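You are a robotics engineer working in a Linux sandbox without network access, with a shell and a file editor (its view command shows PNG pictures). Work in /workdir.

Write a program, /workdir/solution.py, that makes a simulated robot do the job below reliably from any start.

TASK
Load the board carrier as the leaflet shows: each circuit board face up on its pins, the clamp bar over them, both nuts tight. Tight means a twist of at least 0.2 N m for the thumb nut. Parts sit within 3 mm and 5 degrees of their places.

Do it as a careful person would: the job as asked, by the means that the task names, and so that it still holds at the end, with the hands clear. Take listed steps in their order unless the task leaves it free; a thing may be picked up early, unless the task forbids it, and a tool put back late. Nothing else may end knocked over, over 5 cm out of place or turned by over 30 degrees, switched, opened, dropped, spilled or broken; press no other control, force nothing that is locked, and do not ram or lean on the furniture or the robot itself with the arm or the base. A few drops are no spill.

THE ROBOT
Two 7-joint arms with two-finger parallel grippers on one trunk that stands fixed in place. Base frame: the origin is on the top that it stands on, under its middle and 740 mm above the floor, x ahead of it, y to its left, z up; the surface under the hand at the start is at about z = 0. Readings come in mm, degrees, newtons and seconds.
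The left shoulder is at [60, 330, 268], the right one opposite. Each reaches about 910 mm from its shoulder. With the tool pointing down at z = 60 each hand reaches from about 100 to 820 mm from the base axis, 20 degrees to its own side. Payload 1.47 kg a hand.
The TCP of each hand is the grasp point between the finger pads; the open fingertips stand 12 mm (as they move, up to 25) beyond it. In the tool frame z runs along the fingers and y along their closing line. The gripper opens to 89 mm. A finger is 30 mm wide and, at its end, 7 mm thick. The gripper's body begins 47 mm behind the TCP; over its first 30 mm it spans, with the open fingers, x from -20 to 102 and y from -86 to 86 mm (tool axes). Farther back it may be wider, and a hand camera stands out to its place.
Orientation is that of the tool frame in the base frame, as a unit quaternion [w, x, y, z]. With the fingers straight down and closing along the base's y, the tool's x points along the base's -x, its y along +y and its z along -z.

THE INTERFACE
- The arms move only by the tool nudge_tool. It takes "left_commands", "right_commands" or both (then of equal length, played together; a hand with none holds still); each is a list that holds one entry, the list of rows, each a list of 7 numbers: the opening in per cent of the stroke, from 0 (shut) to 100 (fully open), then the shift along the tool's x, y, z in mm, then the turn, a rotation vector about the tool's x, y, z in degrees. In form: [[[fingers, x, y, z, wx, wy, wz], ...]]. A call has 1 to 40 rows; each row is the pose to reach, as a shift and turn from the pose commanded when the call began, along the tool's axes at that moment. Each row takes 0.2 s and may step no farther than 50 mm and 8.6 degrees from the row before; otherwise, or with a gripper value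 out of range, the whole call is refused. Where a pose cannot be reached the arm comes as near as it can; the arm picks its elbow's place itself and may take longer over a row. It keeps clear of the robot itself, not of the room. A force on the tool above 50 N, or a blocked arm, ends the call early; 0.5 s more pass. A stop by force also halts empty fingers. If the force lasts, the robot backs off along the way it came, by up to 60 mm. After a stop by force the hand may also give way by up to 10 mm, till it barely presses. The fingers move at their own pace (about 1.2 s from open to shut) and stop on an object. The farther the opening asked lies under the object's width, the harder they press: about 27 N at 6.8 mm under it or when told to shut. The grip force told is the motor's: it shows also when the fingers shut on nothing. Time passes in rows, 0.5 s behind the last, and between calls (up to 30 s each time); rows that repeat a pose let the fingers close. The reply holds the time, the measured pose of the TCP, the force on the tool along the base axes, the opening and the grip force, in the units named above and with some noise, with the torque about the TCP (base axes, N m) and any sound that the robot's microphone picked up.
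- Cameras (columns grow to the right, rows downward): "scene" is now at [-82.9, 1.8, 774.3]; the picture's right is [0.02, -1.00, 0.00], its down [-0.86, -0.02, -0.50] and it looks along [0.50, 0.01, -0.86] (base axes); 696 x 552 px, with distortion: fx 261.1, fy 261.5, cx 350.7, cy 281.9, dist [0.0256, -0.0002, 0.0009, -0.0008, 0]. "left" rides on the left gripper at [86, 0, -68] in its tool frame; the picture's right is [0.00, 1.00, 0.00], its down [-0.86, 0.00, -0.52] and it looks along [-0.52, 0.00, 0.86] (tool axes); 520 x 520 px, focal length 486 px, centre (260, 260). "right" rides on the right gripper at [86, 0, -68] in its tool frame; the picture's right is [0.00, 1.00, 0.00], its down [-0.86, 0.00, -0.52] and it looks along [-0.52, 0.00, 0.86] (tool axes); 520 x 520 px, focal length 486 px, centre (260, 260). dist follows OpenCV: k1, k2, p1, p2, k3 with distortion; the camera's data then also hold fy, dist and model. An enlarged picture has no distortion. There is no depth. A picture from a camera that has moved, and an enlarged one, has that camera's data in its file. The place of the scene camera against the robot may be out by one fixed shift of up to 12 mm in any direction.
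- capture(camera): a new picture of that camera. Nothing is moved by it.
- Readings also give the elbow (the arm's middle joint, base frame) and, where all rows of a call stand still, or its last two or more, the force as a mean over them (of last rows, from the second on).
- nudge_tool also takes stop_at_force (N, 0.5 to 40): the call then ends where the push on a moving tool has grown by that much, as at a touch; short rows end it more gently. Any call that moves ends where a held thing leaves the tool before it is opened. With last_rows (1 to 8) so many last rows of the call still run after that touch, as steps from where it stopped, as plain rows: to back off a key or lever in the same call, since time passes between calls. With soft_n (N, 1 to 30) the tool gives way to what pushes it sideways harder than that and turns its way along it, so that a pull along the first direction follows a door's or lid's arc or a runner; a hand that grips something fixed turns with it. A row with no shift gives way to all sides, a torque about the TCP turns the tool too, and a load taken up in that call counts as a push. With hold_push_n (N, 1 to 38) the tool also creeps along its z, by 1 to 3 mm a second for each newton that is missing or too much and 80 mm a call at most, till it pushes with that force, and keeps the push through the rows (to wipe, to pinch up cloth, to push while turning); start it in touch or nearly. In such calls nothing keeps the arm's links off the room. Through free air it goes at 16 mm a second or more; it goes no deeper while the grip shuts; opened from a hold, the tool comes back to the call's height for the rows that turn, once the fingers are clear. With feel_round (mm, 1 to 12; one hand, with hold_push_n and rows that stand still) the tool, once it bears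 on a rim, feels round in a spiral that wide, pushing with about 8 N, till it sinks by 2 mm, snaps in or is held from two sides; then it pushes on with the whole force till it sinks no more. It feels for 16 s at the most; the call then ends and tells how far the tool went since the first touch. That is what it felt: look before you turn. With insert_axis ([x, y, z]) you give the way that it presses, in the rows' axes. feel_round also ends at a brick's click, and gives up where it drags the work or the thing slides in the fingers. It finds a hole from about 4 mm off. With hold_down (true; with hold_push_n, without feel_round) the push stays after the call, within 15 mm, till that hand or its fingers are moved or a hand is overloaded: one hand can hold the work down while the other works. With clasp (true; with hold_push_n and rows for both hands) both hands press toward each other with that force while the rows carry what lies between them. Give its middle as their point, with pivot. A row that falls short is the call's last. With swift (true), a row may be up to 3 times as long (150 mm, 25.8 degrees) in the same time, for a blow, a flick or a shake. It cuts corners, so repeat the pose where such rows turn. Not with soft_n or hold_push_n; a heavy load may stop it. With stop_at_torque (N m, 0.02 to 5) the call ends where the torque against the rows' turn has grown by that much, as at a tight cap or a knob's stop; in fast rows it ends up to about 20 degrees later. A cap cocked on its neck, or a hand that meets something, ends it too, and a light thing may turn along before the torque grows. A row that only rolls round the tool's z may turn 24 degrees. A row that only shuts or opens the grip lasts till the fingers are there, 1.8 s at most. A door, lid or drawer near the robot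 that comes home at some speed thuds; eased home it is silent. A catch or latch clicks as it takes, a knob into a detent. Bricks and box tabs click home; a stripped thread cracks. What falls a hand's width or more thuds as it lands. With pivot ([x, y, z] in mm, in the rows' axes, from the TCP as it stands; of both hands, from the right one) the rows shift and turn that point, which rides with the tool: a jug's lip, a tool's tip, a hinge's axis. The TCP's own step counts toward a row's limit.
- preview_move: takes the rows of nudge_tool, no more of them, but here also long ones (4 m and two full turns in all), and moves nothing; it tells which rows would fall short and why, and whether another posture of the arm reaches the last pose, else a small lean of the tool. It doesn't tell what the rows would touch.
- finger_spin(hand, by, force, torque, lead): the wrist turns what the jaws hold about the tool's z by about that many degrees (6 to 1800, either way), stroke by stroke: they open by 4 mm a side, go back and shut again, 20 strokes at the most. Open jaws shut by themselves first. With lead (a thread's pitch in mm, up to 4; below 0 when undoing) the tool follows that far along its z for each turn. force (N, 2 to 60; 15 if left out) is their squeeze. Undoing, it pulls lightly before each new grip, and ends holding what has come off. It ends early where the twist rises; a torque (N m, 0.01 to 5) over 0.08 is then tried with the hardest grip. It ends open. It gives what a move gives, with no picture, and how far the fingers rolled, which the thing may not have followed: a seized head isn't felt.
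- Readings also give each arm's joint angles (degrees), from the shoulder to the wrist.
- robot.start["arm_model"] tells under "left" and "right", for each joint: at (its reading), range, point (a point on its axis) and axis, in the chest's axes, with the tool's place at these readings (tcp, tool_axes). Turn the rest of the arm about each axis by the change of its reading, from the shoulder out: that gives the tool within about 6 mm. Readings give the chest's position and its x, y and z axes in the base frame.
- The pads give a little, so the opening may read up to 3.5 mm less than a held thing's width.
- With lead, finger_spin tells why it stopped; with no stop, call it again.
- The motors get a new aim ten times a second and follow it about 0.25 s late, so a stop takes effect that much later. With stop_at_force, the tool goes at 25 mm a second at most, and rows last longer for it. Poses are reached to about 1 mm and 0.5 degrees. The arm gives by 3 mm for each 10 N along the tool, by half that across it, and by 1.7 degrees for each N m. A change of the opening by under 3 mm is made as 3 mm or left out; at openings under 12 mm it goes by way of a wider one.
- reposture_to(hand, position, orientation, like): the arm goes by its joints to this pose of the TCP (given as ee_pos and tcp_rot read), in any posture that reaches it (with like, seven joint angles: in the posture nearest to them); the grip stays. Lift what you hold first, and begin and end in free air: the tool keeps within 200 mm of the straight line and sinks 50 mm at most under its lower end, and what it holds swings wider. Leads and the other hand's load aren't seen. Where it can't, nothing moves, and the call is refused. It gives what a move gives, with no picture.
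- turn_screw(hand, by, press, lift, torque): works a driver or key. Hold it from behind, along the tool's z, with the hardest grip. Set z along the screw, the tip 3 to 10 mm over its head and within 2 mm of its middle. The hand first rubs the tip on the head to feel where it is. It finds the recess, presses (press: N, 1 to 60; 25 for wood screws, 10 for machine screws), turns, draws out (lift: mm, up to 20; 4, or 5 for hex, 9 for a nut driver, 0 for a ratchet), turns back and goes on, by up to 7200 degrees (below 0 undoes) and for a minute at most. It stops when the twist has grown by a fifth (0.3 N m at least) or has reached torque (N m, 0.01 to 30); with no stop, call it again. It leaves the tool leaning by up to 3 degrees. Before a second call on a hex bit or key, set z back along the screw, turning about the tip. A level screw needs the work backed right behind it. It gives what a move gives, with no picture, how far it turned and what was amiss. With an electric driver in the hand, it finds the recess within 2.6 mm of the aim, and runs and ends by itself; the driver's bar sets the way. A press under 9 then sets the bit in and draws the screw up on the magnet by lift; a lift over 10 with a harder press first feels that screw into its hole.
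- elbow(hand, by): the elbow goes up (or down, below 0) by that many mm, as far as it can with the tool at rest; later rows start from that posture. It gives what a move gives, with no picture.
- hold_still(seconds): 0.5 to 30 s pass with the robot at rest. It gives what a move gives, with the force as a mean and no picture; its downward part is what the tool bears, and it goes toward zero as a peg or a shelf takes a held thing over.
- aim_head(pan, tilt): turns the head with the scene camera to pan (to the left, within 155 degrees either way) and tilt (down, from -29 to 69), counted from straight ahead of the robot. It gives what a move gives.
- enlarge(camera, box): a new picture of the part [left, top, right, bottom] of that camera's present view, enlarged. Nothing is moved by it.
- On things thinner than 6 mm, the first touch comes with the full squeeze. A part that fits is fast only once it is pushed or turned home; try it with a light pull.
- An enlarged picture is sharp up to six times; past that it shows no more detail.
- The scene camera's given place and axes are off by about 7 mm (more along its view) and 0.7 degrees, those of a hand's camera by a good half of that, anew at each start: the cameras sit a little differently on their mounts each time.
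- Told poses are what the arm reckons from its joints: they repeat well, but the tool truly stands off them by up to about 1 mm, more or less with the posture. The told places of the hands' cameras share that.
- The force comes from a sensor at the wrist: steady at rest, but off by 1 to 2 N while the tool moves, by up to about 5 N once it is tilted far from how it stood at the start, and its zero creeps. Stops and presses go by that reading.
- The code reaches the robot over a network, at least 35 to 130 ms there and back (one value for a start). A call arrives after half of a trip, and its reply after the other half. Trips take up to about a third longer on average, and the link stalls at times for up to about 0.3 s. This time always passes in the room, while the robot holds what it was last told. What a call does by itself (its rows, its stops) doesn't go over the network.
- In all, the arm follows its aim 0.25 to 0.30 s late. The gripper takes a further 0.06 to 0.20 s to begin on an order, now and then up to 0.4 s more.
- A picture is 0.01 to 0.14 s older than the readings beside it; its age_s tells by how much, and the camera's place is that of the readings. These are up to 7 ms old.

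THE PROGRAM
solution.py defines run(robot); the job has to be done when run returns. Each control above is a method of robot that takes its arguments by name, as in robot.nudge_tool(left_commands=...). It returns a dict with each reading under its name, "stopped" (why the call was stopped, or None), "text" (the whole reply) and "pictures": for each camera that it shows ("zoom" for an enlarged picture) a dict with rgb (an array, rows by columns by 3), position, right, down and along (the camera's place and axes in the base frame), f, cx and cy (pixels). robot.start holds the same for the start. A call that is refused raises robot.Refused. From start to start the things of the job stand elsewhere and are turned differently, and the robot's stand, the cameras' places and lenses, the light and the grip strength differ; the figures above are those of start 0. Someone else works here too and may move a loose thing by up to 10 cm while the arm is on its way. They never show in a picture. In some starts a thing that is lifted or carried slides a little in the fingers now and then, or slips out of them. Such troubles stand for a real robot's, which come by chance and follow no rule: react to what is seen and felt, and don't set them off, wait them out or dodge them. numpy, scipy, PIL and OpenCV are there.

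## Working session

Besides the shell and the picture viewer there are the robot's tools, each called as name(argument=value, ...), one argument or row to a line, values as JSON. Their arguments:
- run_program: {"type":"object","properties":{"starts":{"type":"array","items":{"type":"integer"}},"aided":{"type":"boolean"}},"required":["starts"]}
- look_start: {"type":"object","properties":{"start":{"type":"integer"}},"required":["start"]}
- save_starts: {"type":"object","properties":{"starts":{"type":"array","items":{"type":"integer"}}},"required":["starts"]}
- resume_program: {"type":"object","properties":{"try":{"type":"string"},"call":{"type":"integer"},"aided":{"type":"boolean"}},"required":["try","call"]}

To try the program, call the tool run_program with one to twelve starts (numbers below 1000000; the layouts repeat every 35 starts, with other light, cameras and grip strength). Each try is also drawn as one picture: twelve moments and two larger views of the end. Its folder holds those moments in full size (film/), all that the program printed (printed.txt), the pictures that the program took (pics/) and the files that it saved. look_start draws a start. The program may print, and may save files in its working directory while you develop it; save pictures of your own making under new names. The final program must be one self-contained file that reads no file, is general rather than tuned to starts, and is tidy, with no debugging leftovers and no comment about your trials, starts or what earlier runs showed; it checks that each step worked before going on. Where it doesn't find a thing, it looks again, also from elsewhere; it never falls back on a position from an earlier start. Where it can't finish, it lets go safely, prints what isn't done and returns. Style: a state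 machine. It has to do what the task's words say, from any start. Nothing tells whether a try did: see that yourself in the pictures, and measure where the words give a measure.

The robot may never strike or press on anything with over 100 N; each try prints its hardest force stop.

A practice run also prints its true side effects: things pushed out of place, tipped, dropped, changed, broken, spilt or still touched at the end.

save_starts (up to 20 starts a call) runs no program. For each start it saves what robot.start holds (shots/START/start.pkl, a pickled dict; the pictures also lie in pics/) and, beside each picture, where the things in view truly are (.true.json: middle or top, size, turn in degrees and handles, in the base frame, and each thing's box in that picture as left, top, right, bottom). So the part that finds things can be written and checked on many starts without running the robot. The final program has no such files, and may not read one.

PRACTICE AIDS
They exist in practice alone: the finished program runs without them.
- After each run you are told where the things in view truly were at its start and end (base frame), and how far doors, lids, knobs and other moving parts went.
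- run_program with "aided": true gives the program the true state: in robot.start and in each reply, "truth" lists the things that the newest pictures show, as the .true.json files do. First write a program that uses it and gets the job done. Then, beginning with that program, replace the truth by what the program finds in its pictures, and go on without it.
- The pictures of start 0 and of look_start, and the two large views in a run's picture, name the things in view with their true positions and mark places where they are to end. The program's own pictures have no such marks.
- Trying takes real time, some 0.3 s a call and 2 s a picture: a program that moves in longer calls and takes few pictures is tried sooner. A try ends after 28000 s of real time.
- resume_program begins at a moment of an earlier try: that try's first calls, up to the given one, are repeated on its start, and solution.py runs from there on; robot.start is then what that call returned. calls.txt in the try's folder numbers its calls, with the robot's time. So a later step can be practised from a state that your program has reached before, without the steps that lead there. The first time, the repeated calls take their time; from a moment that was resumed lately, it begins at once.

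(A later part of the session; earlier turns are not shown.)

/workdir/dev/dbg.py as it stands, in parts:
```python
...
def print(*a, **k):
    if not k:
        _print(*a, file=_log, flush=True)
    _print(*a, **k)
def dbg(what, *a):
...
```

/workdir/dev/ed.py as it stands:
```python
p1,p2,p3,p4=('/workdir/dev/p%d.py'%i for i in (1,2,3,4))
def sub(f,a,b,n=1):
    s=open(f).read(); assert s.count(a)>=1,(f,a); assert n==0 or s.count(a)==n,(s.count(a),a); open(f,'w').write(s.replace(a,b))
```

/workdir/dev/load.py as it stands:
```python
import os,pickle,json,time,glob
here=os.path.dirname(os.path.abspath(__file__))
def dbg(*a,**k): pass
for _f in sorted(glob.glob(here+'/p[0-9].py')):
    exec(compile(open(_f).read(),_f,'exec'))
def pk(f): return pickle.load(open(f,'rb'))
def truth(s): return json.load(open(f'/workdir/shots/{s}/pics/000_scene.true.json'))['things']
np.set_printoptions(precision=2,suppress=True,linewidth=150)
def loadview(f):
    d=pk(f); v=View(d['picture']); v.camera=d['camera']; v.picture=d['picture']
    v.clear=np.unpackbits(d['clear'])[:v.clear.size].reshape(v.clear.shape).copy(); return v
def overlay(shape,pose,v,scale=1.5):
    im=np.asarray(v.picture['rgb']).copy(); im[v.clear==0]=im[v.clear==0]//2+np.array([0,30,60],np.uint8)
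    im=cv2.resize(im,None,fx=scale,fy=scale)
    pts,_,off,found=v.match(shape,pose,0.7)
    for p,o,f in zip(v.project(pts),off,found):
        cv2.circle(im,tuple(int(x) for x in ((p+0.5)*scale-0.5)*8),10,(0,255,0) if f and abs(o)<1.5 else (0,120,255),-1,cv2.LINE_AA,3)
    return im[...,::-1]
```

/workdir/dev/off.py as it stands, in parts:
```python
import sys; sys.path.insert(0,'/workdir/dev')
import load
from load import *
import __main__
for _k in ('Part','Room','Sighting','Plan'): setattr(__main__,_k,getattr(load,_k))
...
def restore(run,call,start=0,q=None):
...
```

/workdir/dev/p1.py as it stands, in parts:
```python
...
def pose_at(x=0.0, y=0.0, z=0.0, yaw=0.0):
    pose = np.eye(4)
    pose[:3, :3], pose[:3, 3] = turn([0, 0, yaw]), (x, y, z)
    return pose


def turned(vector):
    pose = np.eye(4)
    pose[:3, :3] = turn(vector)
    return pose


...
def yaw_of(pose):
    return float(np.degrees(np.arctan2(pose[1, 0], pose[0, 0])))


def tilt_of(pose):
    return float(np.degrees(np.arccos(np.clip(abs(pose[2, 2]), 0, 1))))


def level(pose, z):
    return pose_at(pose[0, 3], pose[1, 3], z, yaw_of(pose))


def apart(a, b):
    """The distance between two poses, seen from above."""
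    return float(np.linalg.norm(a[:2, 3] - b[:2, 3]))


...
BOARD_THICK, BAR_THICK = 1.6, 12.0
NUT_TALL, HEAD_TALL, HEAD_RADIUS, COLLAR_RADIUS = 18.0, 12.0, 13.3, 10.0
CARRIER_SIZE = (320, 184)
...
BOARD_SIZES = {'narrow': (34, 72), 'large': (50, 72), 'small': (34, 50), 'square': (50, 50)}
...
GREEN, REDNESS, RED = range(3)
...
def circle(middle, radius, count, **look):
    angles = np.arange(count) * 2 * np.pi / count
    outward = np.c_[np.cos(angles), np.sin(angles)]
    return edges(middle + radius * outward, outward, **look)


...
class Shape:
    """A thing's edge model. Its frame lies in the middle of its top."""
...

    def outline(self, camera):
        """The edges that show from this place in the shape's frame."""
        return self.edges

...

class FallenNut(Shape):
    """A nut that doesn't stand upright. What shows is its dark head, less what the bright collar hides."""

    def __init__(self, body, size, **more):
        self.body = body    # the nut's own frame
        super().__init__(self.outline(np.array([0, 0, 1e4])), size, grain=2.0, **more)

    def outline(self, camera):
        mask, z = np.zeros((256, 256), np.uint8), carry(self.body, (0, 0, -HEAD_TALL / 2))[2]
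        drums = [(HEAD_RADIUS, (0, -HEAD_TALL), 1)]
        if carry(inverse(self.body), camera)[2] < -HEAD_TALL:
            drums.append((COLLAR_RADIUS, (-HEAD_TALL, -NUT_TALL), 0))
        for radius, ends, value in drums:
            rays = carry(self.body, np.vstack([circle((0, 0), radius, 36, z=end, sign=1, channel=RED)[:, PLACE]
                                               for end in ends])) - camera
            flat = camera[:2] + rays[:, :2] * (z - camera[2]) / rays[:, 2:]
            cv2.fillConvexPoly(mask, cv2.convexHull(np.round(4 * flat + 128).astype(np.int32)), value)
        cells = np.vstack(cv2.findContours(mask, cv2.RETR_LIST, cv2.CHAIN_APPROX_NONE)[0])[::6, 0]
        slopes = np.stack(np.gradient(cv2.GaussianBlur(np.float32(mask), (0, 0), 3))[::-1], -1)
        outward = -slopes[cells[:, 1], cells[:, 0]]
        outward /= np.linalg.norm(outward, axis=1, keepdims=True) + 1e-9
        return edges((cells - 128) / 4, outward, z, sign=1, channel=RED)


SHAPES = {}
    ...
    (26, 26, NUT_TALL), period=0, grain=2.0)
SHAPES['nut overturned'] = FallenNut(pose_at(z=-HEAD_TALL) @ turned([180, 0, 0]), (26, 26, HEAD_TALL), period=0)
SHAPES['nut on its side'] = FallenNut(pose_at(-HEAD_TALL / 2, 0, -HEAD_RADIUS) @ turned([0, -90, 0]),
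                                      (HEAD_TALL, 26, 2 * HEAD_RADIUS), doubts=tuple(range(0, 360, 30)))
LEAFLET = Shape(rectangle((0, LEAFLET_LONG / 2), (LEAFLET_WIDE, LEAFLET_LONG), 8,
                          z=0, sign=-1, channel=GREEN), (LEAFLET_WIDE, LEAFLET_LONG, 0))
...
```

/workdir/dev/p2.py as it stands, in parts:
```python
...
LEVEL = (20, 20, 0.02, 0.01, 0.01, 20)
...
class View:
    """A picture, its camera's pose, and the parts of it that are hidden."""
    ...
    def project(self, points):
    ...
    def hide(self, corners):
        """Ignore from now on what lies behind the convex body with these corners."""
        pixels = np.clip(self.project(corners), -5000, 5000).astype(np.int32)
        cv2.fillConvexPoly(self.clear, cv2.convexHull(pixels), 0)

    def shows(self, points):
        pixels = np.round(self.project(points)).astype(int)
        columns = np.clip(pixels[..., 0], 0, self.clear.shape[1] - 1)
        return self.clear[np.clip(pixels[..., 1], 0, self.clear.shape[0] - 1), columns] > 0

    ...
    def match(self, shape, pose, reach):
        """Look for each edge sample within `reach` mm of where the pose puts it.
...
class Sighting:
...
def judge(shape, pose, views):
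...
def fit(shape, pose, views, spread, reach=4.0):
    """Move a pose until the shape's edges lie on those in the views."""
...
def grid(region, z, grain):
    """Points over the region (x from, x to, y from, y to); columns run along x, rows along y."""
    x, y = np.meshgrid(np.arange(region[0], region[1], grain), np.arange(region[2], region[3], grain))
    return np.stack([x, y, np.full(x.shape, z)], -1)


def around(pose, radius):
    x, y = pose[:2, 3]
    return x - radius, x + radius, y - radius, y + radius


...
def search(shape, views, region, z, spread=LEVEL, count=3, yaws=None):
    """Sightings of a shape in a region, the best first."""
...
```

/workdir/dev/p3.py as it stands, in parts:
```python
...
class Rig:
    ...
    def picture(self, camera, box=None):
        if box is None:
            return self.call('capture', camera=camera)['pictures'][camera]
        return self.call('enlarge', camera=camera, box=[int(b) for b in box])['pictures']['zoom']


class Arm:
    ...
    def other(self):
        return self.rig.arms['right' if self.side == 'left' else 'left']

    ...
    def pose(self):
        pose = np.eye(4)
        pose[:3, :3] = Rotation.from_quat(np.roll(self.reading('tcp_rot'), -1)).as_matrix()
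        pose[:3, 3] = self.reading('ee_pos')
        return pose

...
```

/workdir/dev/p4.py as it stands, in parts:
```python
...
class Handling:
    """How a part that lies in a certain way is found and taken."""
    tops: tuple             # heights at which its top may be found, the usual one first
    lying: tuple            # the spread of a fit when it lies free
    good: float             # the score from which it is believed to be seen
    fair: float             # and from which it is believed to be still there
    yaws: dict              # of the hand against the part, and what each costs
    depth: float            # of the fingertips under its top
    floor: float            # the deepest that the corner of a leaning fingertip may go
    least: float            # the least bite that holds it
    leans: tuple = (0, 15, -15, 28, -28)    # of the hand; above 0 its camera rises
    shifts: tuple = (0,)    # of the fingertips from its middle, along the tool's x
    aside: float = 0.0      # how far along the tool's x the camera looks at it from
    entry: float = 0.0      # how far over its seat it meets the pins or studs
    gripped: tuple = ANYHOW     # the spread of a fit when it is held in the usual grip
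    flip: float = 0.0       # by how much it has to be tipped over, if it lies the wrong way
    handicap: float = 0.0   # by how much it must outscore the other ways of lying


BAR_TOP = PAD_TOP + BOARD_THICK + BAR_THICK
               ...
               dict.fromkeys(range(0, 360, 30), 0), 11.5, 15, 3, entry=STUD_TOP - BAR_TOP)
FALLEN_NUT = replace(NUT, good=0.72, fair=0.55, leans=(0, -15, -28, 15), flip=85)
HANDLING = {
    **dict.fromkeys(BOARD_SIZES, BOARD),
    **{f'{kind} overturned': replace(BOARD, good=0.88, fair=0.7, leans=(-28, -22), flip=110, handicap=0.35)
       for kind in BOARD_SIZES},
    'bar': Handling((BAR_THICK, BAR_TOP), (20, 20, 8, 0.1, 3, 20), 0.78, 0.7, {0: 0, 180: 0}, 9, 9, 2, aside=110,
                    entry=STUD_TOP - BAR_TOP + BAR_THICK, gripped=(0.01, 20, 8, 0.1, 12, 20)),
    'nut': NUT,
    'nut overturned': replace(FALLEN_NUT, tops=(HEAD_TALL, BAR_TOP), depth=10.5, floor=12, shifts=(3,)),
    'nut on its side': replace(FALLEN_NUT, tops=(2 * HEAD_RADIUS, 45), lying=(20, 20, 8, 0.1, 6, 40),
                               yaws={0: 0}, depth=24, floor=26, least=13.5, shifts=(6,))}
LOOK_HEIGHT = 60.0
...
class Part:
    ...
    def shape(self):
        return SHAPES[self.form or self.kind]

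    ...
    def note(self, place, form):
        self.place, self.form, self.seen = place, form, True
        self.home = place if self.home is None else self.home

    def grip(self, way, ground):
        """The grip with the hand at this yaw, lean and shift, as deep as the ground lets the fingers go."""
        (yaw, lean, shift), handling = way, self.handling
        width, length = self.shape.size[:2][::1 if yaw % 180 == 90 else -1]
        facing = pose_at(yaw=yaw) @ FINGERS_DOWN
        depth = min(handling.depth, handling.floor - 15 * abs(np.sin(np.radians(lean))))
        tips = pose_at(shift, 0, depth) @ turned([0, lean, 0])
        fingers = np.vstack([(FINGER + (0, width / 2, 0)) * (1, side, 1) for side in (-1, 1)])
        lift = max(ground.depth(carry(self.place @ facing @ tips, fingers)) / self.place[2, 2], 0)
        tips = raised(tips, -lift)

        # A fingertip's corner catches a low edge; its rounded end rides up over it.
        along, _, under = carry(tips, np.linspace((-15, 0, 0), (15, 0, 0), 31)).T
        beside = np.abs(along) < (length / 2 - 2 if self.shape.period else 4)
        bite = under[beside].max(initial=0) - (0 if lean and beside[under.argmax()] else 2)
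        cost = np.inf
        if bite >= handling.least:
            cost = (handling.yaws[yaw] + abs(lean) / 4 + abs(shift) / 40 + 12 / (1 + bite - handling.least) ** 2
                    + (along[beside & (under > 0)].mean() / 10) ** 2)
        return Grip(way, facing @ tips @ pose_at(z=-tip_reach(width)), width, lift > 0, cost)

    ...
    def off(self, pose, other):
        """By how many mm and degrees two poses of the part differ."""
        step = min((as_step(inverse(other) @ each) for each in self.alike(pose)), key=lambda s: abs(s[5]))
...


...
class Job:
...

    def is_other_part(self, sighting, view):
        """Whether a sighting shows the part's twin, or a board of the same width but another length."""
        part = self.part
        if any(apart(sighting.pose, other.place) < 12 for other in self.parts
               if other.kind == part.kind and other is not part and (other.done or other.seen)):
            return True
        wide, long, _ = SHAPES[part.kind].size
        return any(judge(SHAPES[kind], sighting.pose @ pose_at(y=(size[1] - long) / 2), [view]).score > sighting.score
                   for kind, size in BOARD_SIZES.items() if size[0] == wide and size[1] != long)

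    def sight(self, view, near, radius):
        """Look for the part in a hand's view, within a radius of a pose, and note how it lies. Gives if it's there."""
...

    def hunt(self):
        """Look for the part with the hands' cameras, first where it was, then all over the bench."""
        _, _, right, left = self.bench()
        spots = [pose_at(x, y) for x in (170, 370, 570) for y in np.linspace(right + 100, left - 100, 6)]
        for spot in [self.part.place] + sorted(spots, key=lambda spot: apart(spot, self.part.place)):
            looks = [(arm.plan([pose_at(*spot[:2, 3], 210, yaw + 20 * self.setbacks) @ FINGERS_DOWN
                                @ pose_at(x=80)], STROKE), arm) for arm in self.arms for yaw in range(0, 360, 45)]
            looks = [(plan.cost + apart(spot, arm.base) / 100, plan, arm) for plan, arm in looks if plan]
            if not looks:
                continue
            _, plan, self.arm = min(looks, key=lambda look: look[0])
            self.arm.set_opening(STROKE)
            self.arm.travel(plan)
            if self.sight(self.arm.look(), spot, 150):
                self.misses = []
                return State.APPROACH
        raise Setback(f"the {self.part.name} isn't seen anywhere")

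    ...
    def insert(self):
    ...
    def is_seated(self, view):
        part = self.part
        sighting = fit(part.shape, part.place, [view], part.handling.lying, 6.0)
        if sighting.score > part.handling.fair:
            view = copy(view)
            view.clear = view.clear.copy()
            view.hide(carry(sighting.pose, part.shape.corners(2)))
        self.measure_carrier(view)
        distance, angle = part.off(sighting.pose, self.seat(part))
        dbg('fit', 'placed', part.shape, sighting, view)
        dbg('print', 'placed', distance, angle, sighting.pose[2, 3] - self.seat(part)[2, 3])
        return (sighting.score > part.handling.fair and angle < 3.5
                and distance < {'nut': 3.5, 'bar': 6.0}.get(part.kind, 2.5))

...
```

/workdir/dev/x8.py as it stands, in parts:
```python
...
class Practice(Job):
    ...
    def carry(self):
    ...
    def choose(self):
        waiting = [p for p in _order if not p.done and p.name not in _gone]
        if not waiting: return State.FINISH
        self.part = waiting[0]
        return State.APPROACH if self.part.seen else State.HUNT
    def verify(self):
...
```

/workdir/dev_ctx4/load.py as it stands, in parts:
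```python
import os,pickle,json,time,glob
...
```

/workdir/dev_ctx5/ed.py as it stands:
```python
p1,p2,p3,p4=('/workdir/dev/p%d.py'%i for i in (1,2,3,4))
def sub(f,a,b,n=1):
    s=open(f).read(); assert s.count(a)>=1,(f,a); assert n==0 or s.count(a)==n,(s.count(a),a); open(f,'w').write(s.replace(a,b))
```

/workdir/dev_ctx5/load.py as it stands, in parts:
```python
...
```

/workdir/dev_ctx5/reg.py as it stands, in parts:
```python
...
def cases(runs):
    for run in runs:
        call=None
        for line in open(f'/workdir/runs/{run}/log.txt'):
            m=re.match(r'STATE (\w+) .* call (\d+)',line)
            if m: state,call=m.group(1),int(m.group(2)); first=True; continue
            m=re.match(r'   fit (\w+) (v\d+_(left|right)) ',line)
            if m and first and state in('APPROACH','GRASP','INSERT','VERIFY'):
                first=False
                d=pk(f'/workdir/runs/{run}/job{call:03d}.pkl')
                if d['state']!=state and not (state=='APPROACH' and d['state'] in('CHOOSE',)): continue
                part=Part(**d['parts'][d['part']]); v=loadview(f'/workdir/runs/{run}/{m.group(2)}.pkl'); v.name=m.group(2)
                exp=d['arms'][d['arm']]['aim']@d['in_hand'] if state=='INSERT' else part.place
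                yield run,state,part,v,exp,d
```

```bash
cd /workdir; cat > dev/t_sight.py <<'EOF'
"""replay the looks that followed practice drops: python dev/t_sight.py FILTER RUN..."""
import sys,re; sys.path.insert(0,'/workdir/dev')
from off import *
def cases(run):
    truth={}; state=None
    for l in open(f'/workdir/runs/{run}/log.txt'):
        if l.startswith('DROPPED'): truth={}; 
        m=re.match(r'\s+TRUTH\s+(.*?) \[(.*?)\] (\S+) (\S+)',l)
        if m: truth.setdefault('t',[]).append((m[1],np.array(eval(m[2])),float(m[3]),float(m[4])))
        if re.match(r'\s+grip ',l) and state and state[0]=='GRASP': truth={}
        m=re.match(r'STATE (\w+) (.*) t=\d+ call (\d+)',l)
        if m: state=(m[1],m[2],int(m[3]))
        m=re.match(r'\s+cands (\S+)',l)
        if m and truth and state[0] in('HUNT','APPROACH'): yield run,state,m[1],truth['t']
if __name__=='__main__':
  for run in sys.argv[2:]:
    last=None
    for run,state,v,T in cases(run):
        if not re.search(sys.argv[1],state[1]): continue
        job=restore(run,state[2]); view=loadview(f'/workdir/runs/{run}/{v}.pkl'); part=job.part
        others=[p for p in job.parts if p is not part and p.kind==part.kind]
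        t=max(T,key=lambda t:min([np.linalg.norm(t[1][:2]-o.place[:2,3]) for o in others]+[999]))
        if not view.shows(t[1]): continue
        if state[0]=='APPROACH' and np.linalg.norm(t[1][:2]-part.place[:2,3])>30: continue
        key=(state[1],tuple(t[1])); n=n+1 if key==last else 0; last=key
        if n>2: continue
        t0=time.time()
        ok=job.sight(view,part.place if state[0]=='APPROACH' else pose_at(*(t[1]+(30,30,0))),25 if state[0]=='APPROACH' else 150)
        mid=carry(part.place,(0,0,-part.shape.size[2]/2))
        print(run[4:],v,state[0][:4],part.kind,'true',t[1],int(t[2]),int(t[3]),'->',(part.form.replace(' ','_'),(mid-t[1]).round(),round(yaw_of(part.place)),round(tilt_of(part.place)),round(judge(part.shape,part.place,[view]).score,2)) if ok else 'NONE','%.0fs'%(time.time()-t0),flush=True)
EOF
python - <<'EOF'
import sys; sys.path.insert(0,'/workdir/dev')
from load import *
# collar size from overturned nut views
for f,c in (('028_start3/v071_left',(583,303)),('028_start3/v129_right',(406,-288)),('028_start3/v104_right',(406,-288)),('028_start3/v110_right',(406,-288))):
    v=loadview(f'/workdir/runs/{f}.pkl')
    for r in (8.5,9,9.5,10,10.5):
        sh=Shape(np.vstack([circle((0,0),r,40,z=0,sign=-1,channel=RED),circle((0,0),3.3,20,z=0,sign=1,channel=RED)]),(26,26,18),period=0)
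        s=fit(sh,pose_at(*c,18),[v],LEVEL,4.0); _,rate,off,fo=v.match(sh,s.pose,0.7)
        print(f,r,s.pose[:3,3],round(s.score,2),np.median(off[:40][fo[:40]]).round(2) if fo[:40].any() else None,np.median(off[40:]).round(2))
EOF
```

```text
028_start3/v071_left 8.5 [583.67 303.2   18.  ] 0.33 None 0.06
028_start3/v071_left 9 [583.64 303.25  18.  ] 0.97 -1.17 0.03
028_start3/v071_left 9.5 [583.64 303.23  18.  ] 1.0 0.15 0.06
028_start3/v071_left 10 [583.68 303.18  18.  ] 0.62 1.54 0.04
028_start3/v071_left 10.5 [583.66 303.21  18.  ] 0.35 -1.14 0.05
028_start3/v129_right 8.5 [ 406.06 -288.6    18.  ] 0.33 None -0.47
028_start3/v129_right 9 [ 406.04 -288.58   18.  ] 0.42 -1.7 -0.48
028_start3/v129_right 9.5 [ 406.09 -288.49   18.  ] 1.0 -0.32 -0.44
028_start3/v129_right 10 [ 406.05 -288.63   18.  ] 0.92 1.0 -0.46
028_start3/v129_right 10.5 [ 405.87 -289.18   18.  ] 0.43 1.05 -0.55
028_start3/v104_right 8.5 [ 406.05 -288.34   18.  ] 0.33 None -0.42
028_start3/v104_right 9 [ 406.22 -288.24   18.  ] 0.68 -1.23 -0.45
028_start3/v104_right 9.5 [ 406.04 -288.25   18.  ] 1.0 -0.17 -0.43
028_start3/v104_right 10 [ 406.04 -288.37   18.  ] 0.9 1.14 -0.44
028_start3/v104_right 10.5 [ 406.07 -289.13   18.  ] 0.42 0.87 -0.73
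028_start3/v110_right 8.5 [ 406.48 -288.74   18.  ] 0.33 None -0.3
028_start3/v110_right 9 [ 406.52 -288.83   18.  ] 0.62 -0.97 -0.35
028_start3/v110_right 9.5 [ 406.41 -288.64   18.  ] 1.0 -0.08 -0.26
028_start3/v110_right 10 [ 406.49 -288.74   18.  ] 0.82 1.2 -0.3
028_start3/v110_right 10.5 [ 406.71 -289.35   18.  ] 0.43 1.24 -0.46
```

```bash
cd /workdir; cat > /tmp/e3.py <<'EOF'
import sys,re; sys.path.insert(0,'/workdir/dev')
from ed import *
sub(p1,"NUT_TALL, HEAD_TALL, HEAD_RADIUS, COLLAR_RADIUS = 18.0, 12.0, 13.3, 10.0","NUT_TALL, HEAD_TALL, HEAD_RADIUS, COLLAR_RADIUS = 18.0, 12.0, 13.3, 9.5")
s=open(p1).read()
a=s.index("class FallenNut(Shape):"); b=s.index("    def outline(self, camera):\n        mask, z")
s=s[:a]+'''class LyingNut(Shape):
    """A nut on its side. What shows is its dark head, less what the bright collar hides."""
    body = pose_at(-HEAD_TALL / 2, 0, -HEAD_RADIUS) @ turned([0, -90, 0])   # the nut's own frame

    def __init__(self):
        super().__init__(self.outline(np.array([0, 0, 1e4])), (HEAD_TALL, 26, 2 * HEAD_RADIUS),
                         grain=2.0, doubts=tuple(range(0, 360, 30)))

'''+s[b:]
s=s.replace("mask, z = np.zeros((256, 256), np.uint8), carry(self.body, (0, 0, -HEAD_TALL / 2))[2]","mask, z = np.zeros((256, 256), np.uint8), -HEAD_RADIUS")
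a=s.index("SHAPES['nut overturned']"); b=s.index("LEAFLET = Shape(")
s=s[:a]+'''SHAPES['nut overturned'] = replace(SHAPES['nut'], edges=np.vstack([
    circle((0, 0), 13.6, 24, z=HEAD_TALL - NUT_TALL, sign=1, channel=RED, wall=HEAD_TALL),
    circle((0, 0), COLLAR_RADIUS, 30, z=0, sign=-1, channel=RED), circle((0, 0), 3.3, 16, z=0, sign=1, channel=RED)]))
SHAPES['nut on its side'] = LyingNut()
'''+s[b:]
open(p1,'w').write(s)

sub(p2,'''    def shows(self, points):''','''    def without(self, bodies):
        """A copy of the view in which these bodies are hidden too."""
        view = copy(self)
        view.clear = self.clear.copy()
        for corners in bodies:
            view.hide(corners)
        return view

    def shows(self, points):''')
sub(p4,'''            view = copy(view)
            view.clear = view.clear.copy()
            view.hide(carry(sighting.pose, part.shape.corners(2)))
''','''            view = view.without([carry(sighting.pose, part.shape.corners(2))])
''')
s=open(p4).read()
a=s.index("    def is_other_part(self"); b=s.index("    def hunt(self):")
s=s[:a]+'''    def candidates(self, view, near, radius):
        """Sightings of the part, however it lies, within a radius of a pose; each with its form."""
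        part = self.part
        family = self.nuts if part in self.nuts else self.boards if part in self.boards else []
        others = [other for other in family if other is not part and (other.done or other.seen)]
        bare = view.without(carry(other.place, other.shape.corners(3)) for other in others)
        found = [(fit(part.shape, part.place, [bare], part.handling.lying, reach), part.form or part.kind)
                 for reach in (2.5, 9.0)]
        if max(sighting.score * (sighting.seen > 0.45) for sighting, _ in found) - part.handling.handicap > 0.95:
            return found
        for form in (form for form in HANDLING if form.startswith(part.kind)):
            found += [(sighting, form) for top in HANDLING[form].tops for sighting in
                      search(SHAPES[form], [bare], around(near, radius), top, HANDLING[form].lying)]
        return found

    def sight(self, view, near, radius):
        """Look for the part in a hand's view and note how it lies. Gives whether it is there."""
        part = self.part
        found = sorted(self.candidates(view, near, radius), key=lambda pair: HANDLING[pair[1]].handicap - pair[0].score)
        dbg('sightings', found, view)
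        for sighting, form in found:
            pose, handling = sighting.pose, HANDLING[form]
            expected = part.seen and form == part.form and max(part.off(pose, near)) < 5
            if (sighting.score > (handling.fair if expected else handling.good)
                    and sighting.seen > 0.45 and tilt_of(pose) < 55 and -3 < pose[2, 3] < 70):
                if tilt_of(pose) < 3:
                    top = next((top for top in handling.tops if abs(top - pose[2, 3]) < 2), pose[2, 3])
                    pose = level(fit(SHAPES[form], level(pose, top), [view], LEVEL, 1.8).pose, top)
                dbg('fit', form.replace(' ', '_'), SHAPES[form], Sighting(pose, sighting.score, sighting.seen), view)
                part.note(pose, form)
                return True
        return False

'''+s[b:]
s=s.replace("""    'nut overturned': replace(FALLEN_NUT, tops=(HEAD_TALL, BAR_TOP), depth=10.5, floor=12, shifts=(3,)),""","""    'nut overturned': replace(FALLEN_NUT, depth=16.5, floor=18, least=10),""")
s=s.replace("yaws={0: 0}, depth=24, floor=26, least=13.5, shifts=(6,))}","yaws={0: 0}, depth=24, floor=26, least=15, shifts=(3,))}")
s=s.replace("leans=(0, -15, -28, 15), flip=85)","leans=(-28, -15, 0, 15), flip=90)")
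s=s.replace("leans: tuple = (0, 15, -15, 28, -28)    # of the hand; above 0 its camera rises","leans: tuple = (0, 15, -15, 28, -28)    # of the hand, the best first; above 0 its camera rises")
s=s.replace("cost = (handling.yaws[yaw] + abs(lean) / 4 + abs(shift) / 40 + 12 / (1 + bite - handling.least) ** 2\n                    + (along","cost = (handling.yaws[yaw] + abs(lean - handling.leans[0]) / 4 + abs(shift) / 40\n                    + 12 / (1 + bite - handling.least) ** 2 + (along")
open(p4,'w').write(s)
EOF
python /tmp/e3.py; (timeout 560 python dev/t_sight.py board 028_start0 028_start3 028_start12 > /tmp/a.txt 2>&1 &); timeout 560 python dev/t_sight.py . 028_start19;  timeout 200 python dev/t_sight.py nut 028_start3; cat /tmp/a.txt
```

```text
start19 v019_right HUNT small true [ 259. -158.    8.] -84 167 -> ('small_overturned', array([-1.,  8.,  6.]), 94, 5, np.float64(0.93)) 2s
start19 v025_right HUNT small true [ 259. -158.    8.] -84 167 -> ('small_overturned', array([-0.,  0.,  0.]), 95, 13, np.float64(1.0)) 2s
start19 v036_right APPR square true [ 349. -162.    4.] 98 6 -> ('square', array([0., 0., 1.]), 98, 5, np.float64(0.9)) 1s
start19 v037_right APPR square true [ 349. -162.    4.] 98 6 -> ('square', array([-0., -0.,  1.]), 98, 7, np.float64(1.0)) 0s
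start19 v069_left HUNT small true [305.  75.  22.] -3 180 -> ('small_overturned', array([-0., -2.,  2.]), 177, 0, np.float64(1.0)) 2s
start19 v074_left HUNT small true [305.  75.  22.] -3 180 -> ('small_overturned', array([-0., -1.,  1.]), 177, 0, np.float64(1.0)) 2s
start19 v085_left APPR nut true [397. 284.   9.] 15 0 -> ('nut', array([ 1., -0.,  0.]), 0, 0, np.float64(0.82)) 1s
start19 v091_left HUNT nut true [405. 348.  13.] -56 90 -> ('nut_on_its_side', array([ 20., -14.,  30.]), -142, 7, np.float64(0.93)) 2s
start19 v092_left APPR nut true [405. 348.  13.] -56 90 -> NONE 1s
start19 v097_left HUNT nut true [405. 348.  13.] -56 90 -> ('nut_on_its_side', array([3., 1., 2.]), -151, 9, np.float64(0.76)) 1s
start19 v129_left APPR bar true [430.  40.   6.] -81 0 -> ('bar', array([0., 1., 0.]), 99, 0, np.float64(1.0)) 0s
start3 v066_left HUNT nut true [541. 166.  13.] 118 90 -> ('nut_on_its_side', array([-2., -1.,  4.]), -154, 0, np.float64(0.91)) 1s
start3 v067_left APPR nut true [541. 166.  13.] 118 90 -> ('nut_on_its_side', array([4., 2., 3.]), -152, 4, np.float64(0.93)) 1s
start3 v097_right APPR nut true [ 362. -242.    9.] 157 0 -> ('nut', array([ 1., -0.,  0.]), 0, 0, np.float64(0.8)) 1s
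start3 v103_right HUNT nut true [ 406. -288.    9.] 169 180 -> ('nut_overturned', array([-5.,  2., -6.]), 0, 0, np.float64(0.77)) 1s
start3 v104_right APPR nut true [ 406. -288.    9.] 169 180 -> ('nut_overturned', array([ 0., -0.,  0.]), 0, 0, np.float64(0.87)) 1s
start3 v109_right HUNT nut true [ 406. -288.    9.] 169 180 -> ('nut_overturned', array([ 0., -1.,  0.]), 0, 0, np.float64(0.93)) 1s
start0 v019_left HUNT narrow true [347. 148.   7.] -81 20 -> ('narrow', array([-1., -1., -1.]), -81, 19, np.float64(1.0)) 2s
start0 v020_left APPR narrow true [347. 148.   7.] -81 20 -> ('narrow', array([-0., -0., -0.]), -81, 18, np.float64(1.0)) 0s
start0 v030_right HUNT large true [303. -27.  18.] 99 17 -> ('large', array([ 1.,  1., -1.]), 100, 18, np.float64(0.98)) 2s
start0 v031_right APPR large true [303. -27.  18.] 99 17 -> ('large', array([1., 1., 1.]), 99, 17, np.float64(0.87)) 1s
start0 v032_right APPR large true [303. -27.  18.] 99 17 -> ('large', array([1., 1., 1.]), 99, 18, np.float64(0.9)) 1s
start3 v019_left APPR small true [ 273. -349.    5.] 74 0 -> ('small', array([1., 1., 0.]), 74, 0, np.float64(1.0)) 1s
start3 v020_left APPR small true [ 273. -349.    5.] 74 0 -> ('small', array([1., 1., 0.]), 74, 0, np.float64(1.0)) 0s
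start3 v030_left APPR small true [342. 175.   4.] -88 9 -> ('small', array([ 0., -1., -0.]), -88, 9, np.float64(1.0)) 1s
start3 v031_left APPR small true [342. 175.   4.] -88 9 -> ('small', array([ 0., -0.,  0.]), -88, 7, np.float64(1.0)) 0s
start3 v042_left APPR narrow true [ 214. -103.   11.] 84 0 -> ('narrow', array([-0.,  0.,  0.]), 84, 0, np.float64(0.85)) 0s
start3 v043_left APPR narrow true [ 214. -103.   11.] 84 0 -> ('narrow', array([ 0., -0.,  1.]), 84, 0, np.float64(0.9)) 0s
start3 v053_left APPR narrow true [333.  40.  11.] -97 0 -> ('narrow', array([-0., -0.,  1.]), -97, 0, np.float64(0.83)) 1s
start3 v054_right APPR narrow true [333.  40.  11.] -97 0 -> ('narrow', array([-1., -1.,  1.]), -97, 0, np.float64(0.8)) 1s
start3 v056_left APPR narrow true [333.  40.  11.] -97 0 -> ('narrow', array([-0.,  0.,  0.]), -97, 0, np.float64(0.85)) 1s
start12 v019_right HUNT large true [ 348. -193.   11.] -121 24 -> NONE 3s
start12 v045_right HUNT large true [303.   6.  27.] 76 9 -> NONE 3s
start12 v046_right HUNT large true [303.   6.  27.] 76 9 -> ('large', array([0., 0., 2.]), 76, 9, np.float64(0.98)) 2s
start12 v047_right APPR large true [303.   6.  27.] 76 9 -> ('large', array([ 0., -0.,  0.]), 76, 9, np.float64(1.0)) 0s
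start12 v057_left HUNT small true [373. 159.  19.] 94 154 -> NONE 2s
```

```bash
cd /workdir; cat > dev/t_tilt.py <<'EOF'
"""synthetic tilted boards pasted into real hunt views"""
import sys; sys.path.insert(0,'/workdir/dev')
from t_sight import *
import re
def texture(kind):
    for l in open('/workdir/runs/027_start0/log.txt'):
        m=re.match(r'\s+fit %s (\S+) \[(.*?)\] yaw (\S+)'%kind,l)
        if m: break
    v=loadview(f'/workdir/runs/027_start0/{m[1]}.pkl'); pose=pose_at(*map(float,m[2].split()),float(m[3]))
    w,l=BOARD_SIZES[kind]; g=grid((-w/2+.1,w/2,-l/2+.1,l/2),0,0.2)
    return cv2.remap(np.asarray(v.picture['rgb']),v.project(carry(pose,g)).astype(np.float32),None,cv2.INTER_LINEAR)
TEX={k:texture(k) for k in BOARD_SIZES}
def paste(view,kind,pose,over):
    w,l=BOARD_SIZES[kind]; t=TEX[kind]
    if over: t=t*0+np.median(t.reshape(-1,3),0).astype(np.uint8)
    px=view.project(carry(pose,[(-w/2,-l/2,0),(w/2,-l/2,0),(w/2,l/2,0),(-w/2,l/2,0)]))
    H=cv2.getPerspectiveTransform(np.float32([(0,0),(t.shape[1],0),t.shape[1::-1],(0,t.shape[0])])-.5,np.float32((px+.5)*3-.5))
    a=cv2.resize(cv2.warpPerspective(np.dstack([t,np.full(t.shape[:2],255,np.uint8)]),H,(1560,1560)),(520,520),interpolation=cv2.INTER_AREA).astype(float)
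    pic=dict(view.picture); pic['rgb']=(a[...,:3]+np.asarray(pic['rgb'])*(1-a[...,3:]/255)).astype(np.uint8)
    v=View(pic); v.camera=view.camera; v.clear=view.clear.copy(); v.picture=pic; return v
rng=np.random.default_rng(int(sys.argv[1])); res=[]
BG=[('028_start0',51,'v019_left'),('028_start0',92,'v030_right')]
BG=[(r,s[2],v) for r in ('028_start0','028_start12') for r,s,v,T in cases(r) if s[0]=='HUNT'][:5]
t0=time.time()
for i in range(int(sys.argv[2])):
    run,call,vn=BG[i%len(BG)]; job=restore(run,call); view=loadview(f'/workdir/runs/{run}/{vn}.pkl')
    orig=job.part
    kind=list(BOARD_SIZES)[rng.integers(4)]; over=rng.random()<0.3
    part=job.part=Part('x',kind,np.eye(4)); job.boards=job.boards+[part]
    T=[t for r,s,v,T in cases(run) if v==vn for t in T]
    for t in T: view.hide(carry(pose_at(*t[1],t[2]),SHAPES[orig.kind].corners(10)))
    cam=view.camera; mid=cam[:3,3]-cam[:3,2]*cam[2,3]/cam[2,2]
    while 1:
        tilt=rng.uniform(0,45); ax=rng.choice([0,90,180,270,rng.uniform(0,360)])
        pose=pose_at(*(mid[:2]+rng.uniform(-110,110,2)),rng.uniform(8,30),rng.uniform(0,360))@turned(tilt*np.array([np.cos(np.radians(ax)),np.sin(np.radians(ax)),0]))
        c=carry(pose,SHAPES[kind].corners())
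        n=(cam[:3,3]-pose[:3,3]); n/=np.linalg.norm(n)
        if view.shows(c).all() and n@pose[:3,2]>0.35 and min(apart(pose,o.place) for o in job.boards[:-1] if o is not orig)>55: break
    v=paste(view,kind,pose,over); part.place=pose_at(*mid[:2],16)
    ok=job.sight(v,part.place,150)
    good=ok and ('over' in part.form)==over and apart(part.place,pose)<12 and part.off(part.place,pose)[1]<15
    res.append((tilt,over,good,ok and not good))
    if not good: print(i,vn,kind,'over'*over,'tilt %.0f ax %.0f view %.0f'%(tilt,ax,np.degrees(np.arccos(n@pose[:3,2]))),ok and (part.form,part.off(part.place,pose),round(judge(part.shape,part.place,[v]).score,2)))
R=np.array(res,float)
for lo in (0,15,30):
    for o in (0,1):
        m=(R[:,0]>=lo)&(R[:,0]<lo+15)&(R[:,1]==o); print('tilt',lo,'over',o,'n',m.sum(),'good',R[m,2].sum(),'wrong',R[m,3].sum())
print('%.1fs each'%((time.time()-t0)/len(R)))
EOF
timeout 550 python dev/t_tilt.py 1 70 2>&1 | cut -c1-170 | tail -40
```

```text
5 v019_left large  tilt 36 ax 90 view 60 ('large overturned', (np.float64(110.5756386793811), np.float64(63.630693251043866)), np.float64(0.68))
6 v030_right small over tilt 35 ax 76 view 30 ('small overturned', (np.float64(180.84645017454832), np.float64(49.11399360186274)), np.float64(0.97))
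7 v019_right square  tilt 31 ax 180 view 62 ('square overturned', (np.float64(204.22824223457948), np.float64(46.385482392110085)), np.float64(0.91))
11 v030_right narrow  tilt 24 ax 0 view 59 ('narrow', (np.float64(6.539285202452447), np.float64(179.7563766981154)), np.float64(0.73))
15 v019_left square over tilt 27 ax 90 view 69 ('square overturned', (np.float64(65.94718308033868), np.float64(27.525499855123424)), np.float64(0.91))
19 v046_right square over tilt 17 ax 90 view 44 ('square overturned', (np.float64(3.373581653198248), np.float64(89.86378855701189)), np.float64(1.0))
22 v019_right narrow  tilt 18 ax 180 view 49 ('narrow', (np.float64(39.740132605204664), np.float64(15.340921766753528)), np.float64(0.71))
25 v019_left square over tilt 36 ax 299 view 32 ('square overturned', (np.float64(0.5688608470696378), np.float64(89.71579044740983)), np.float64(1.0))
26 v030_right narrow  tilt 22 ax 195 view 62 ('narrow', (np.float64(4.0023740183759), np.float64(165.9393454577235)), np.float64(0.73))
28 v045_right large  tilt 28 ax 180 view 67 False
30 v019_left narrow over tilt 21 ax 139 view 57 False
33 v045_right large  tilt 25 ax 90 view 22 ('large', (np.float64(7.665258444854567), np.float64(26.136216267491605)), np.float64(0.8))
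35 v019_left square over tilt 41 ax 90 view 64 ('square overturned', (np.float64(141.57005062280717), np.float64(42.322575591173106)), np.float64(0.91))
40 v019_left small over tilt 19 ax 90 view 51 False
48 v045_right narrow  tilt 39 ax 0 view 55 False
49 v046_right small over tilt 26 ax 270 view 25 ('small overturned', (np.float64(114.53842658763588), np.float64(47.74561495221695)), np.float64(0.91))
51 v030_right small  tilt 44 ax 90 view 31 ('small', (np.float64(5.052154088246032), np.float64(55.056889233708624)), np.float64(0.77))
52 v019_right large  tilt 32 ax 72 view 27 ('large overturned', (np.float64(3.5795216305214295), np.float64(1.8078793445881651)), np.float64(1.0))
56 v030_right square  tilt 36 ax 90 view 10 ('square', (np.float64(12.834550080307958), np.float64(42.06634355360916)), np.float64(0.8))
57 v019_right small over tilt 32 ax 270 view 62 ('small overturned', (np.float64(56.718302872605584), np.float64(52.50237286158341)), np.float64(0.89))
58 v045_right narrow  tilt 36 ax 180 view 65 False
59 v046_right large  tilt 26 ax 270 view 22 ('large', (np.float64(17.750005739329822), np.float64(29.10363644869746)), np.float64(0.71))
61 v030_right square over tilt 9 ax 270 view 46 ('square overturned', (np.float64(1.906460910355157), np.float64(89.97723774388243)), np.float64(1.0))
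62 v019_right square over tilt 40 ax 90 view 32 ('square overturned', (np.float64(68.77051459649118), np.float64(33.721003839737335)), np.float64(0.91))
63 v045_right narrow  tilt 33 ax 350 view 53 ('narrow overturned', (np.float64(9.526834278045554), np.float64(1.4208305324097525)), np.float64(1.0))
65 v019_left square  tilt 34 ax 180 view 69 ('square overturned', (np.float64(90.21393261497963), np.float64(91.10083632218003)), np.float64(0.91))
tilt 0 over 0 n 19 good 19.0 wrong 0.0
tilt 0 over 1 n 6 good 5.0 wrong 1.0
tilt 15 over 0 n 13 good 7.0 wrong 5.0
tilt 15 over 1 n 9 good 4.0 wrong 3.0
tilt 30 over 0 n 15 good 6.0 wrong 7.0
tilt 30 over 1 n 8 good 3.0 wrong 5.0
2.2s each
```

```bash
cd /workdir; cat > /tmp/c.py <<'EOF'
import sys; sys.path.insert(0,'/workdir/dev')
from load import *
ims=[]
fs=[sorted(glob.glob(r+'/v0[12]*_[lr]*t.pkl'))[4] for r in sorted(glob.glob('/workdir/runs/024_*'))]+['/workdir/runs/028_start0/v031_right.pkl','/workdir/runs/028_start12/v019_right.pkl','/workdir/runs/028_start12/v045_right.pkl','/workdir/runs/028_start12/v057_left.pkl']
for f in fs:
    v=loadview(f); rgb=cv2.GaussianBlur(np.float32(v.picture['rgb']),(0,0),0.7); R,G=rgb[...,0],rgb[...,1]
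    m=(G<0.3*R-20)
    a=np.asarray(v.picture['rgb'])[...,::-1].copy(); a[m]=(255,120,0)
    ims.append(cv2.resize(a,(390,390),interpolation=cv2.INTER_AREA))
cv2.imwrite('/workdir/m0.png',np.vstack([np.hstack(ims[i:i+4]) for i in range(0,16,4)]))
EOF
python /tmp/c.py; python -c "import cv2; print(cv2.__version__, hasattr(cv2,'approxPolyN'))"
```

```text
4.12.0 True
```

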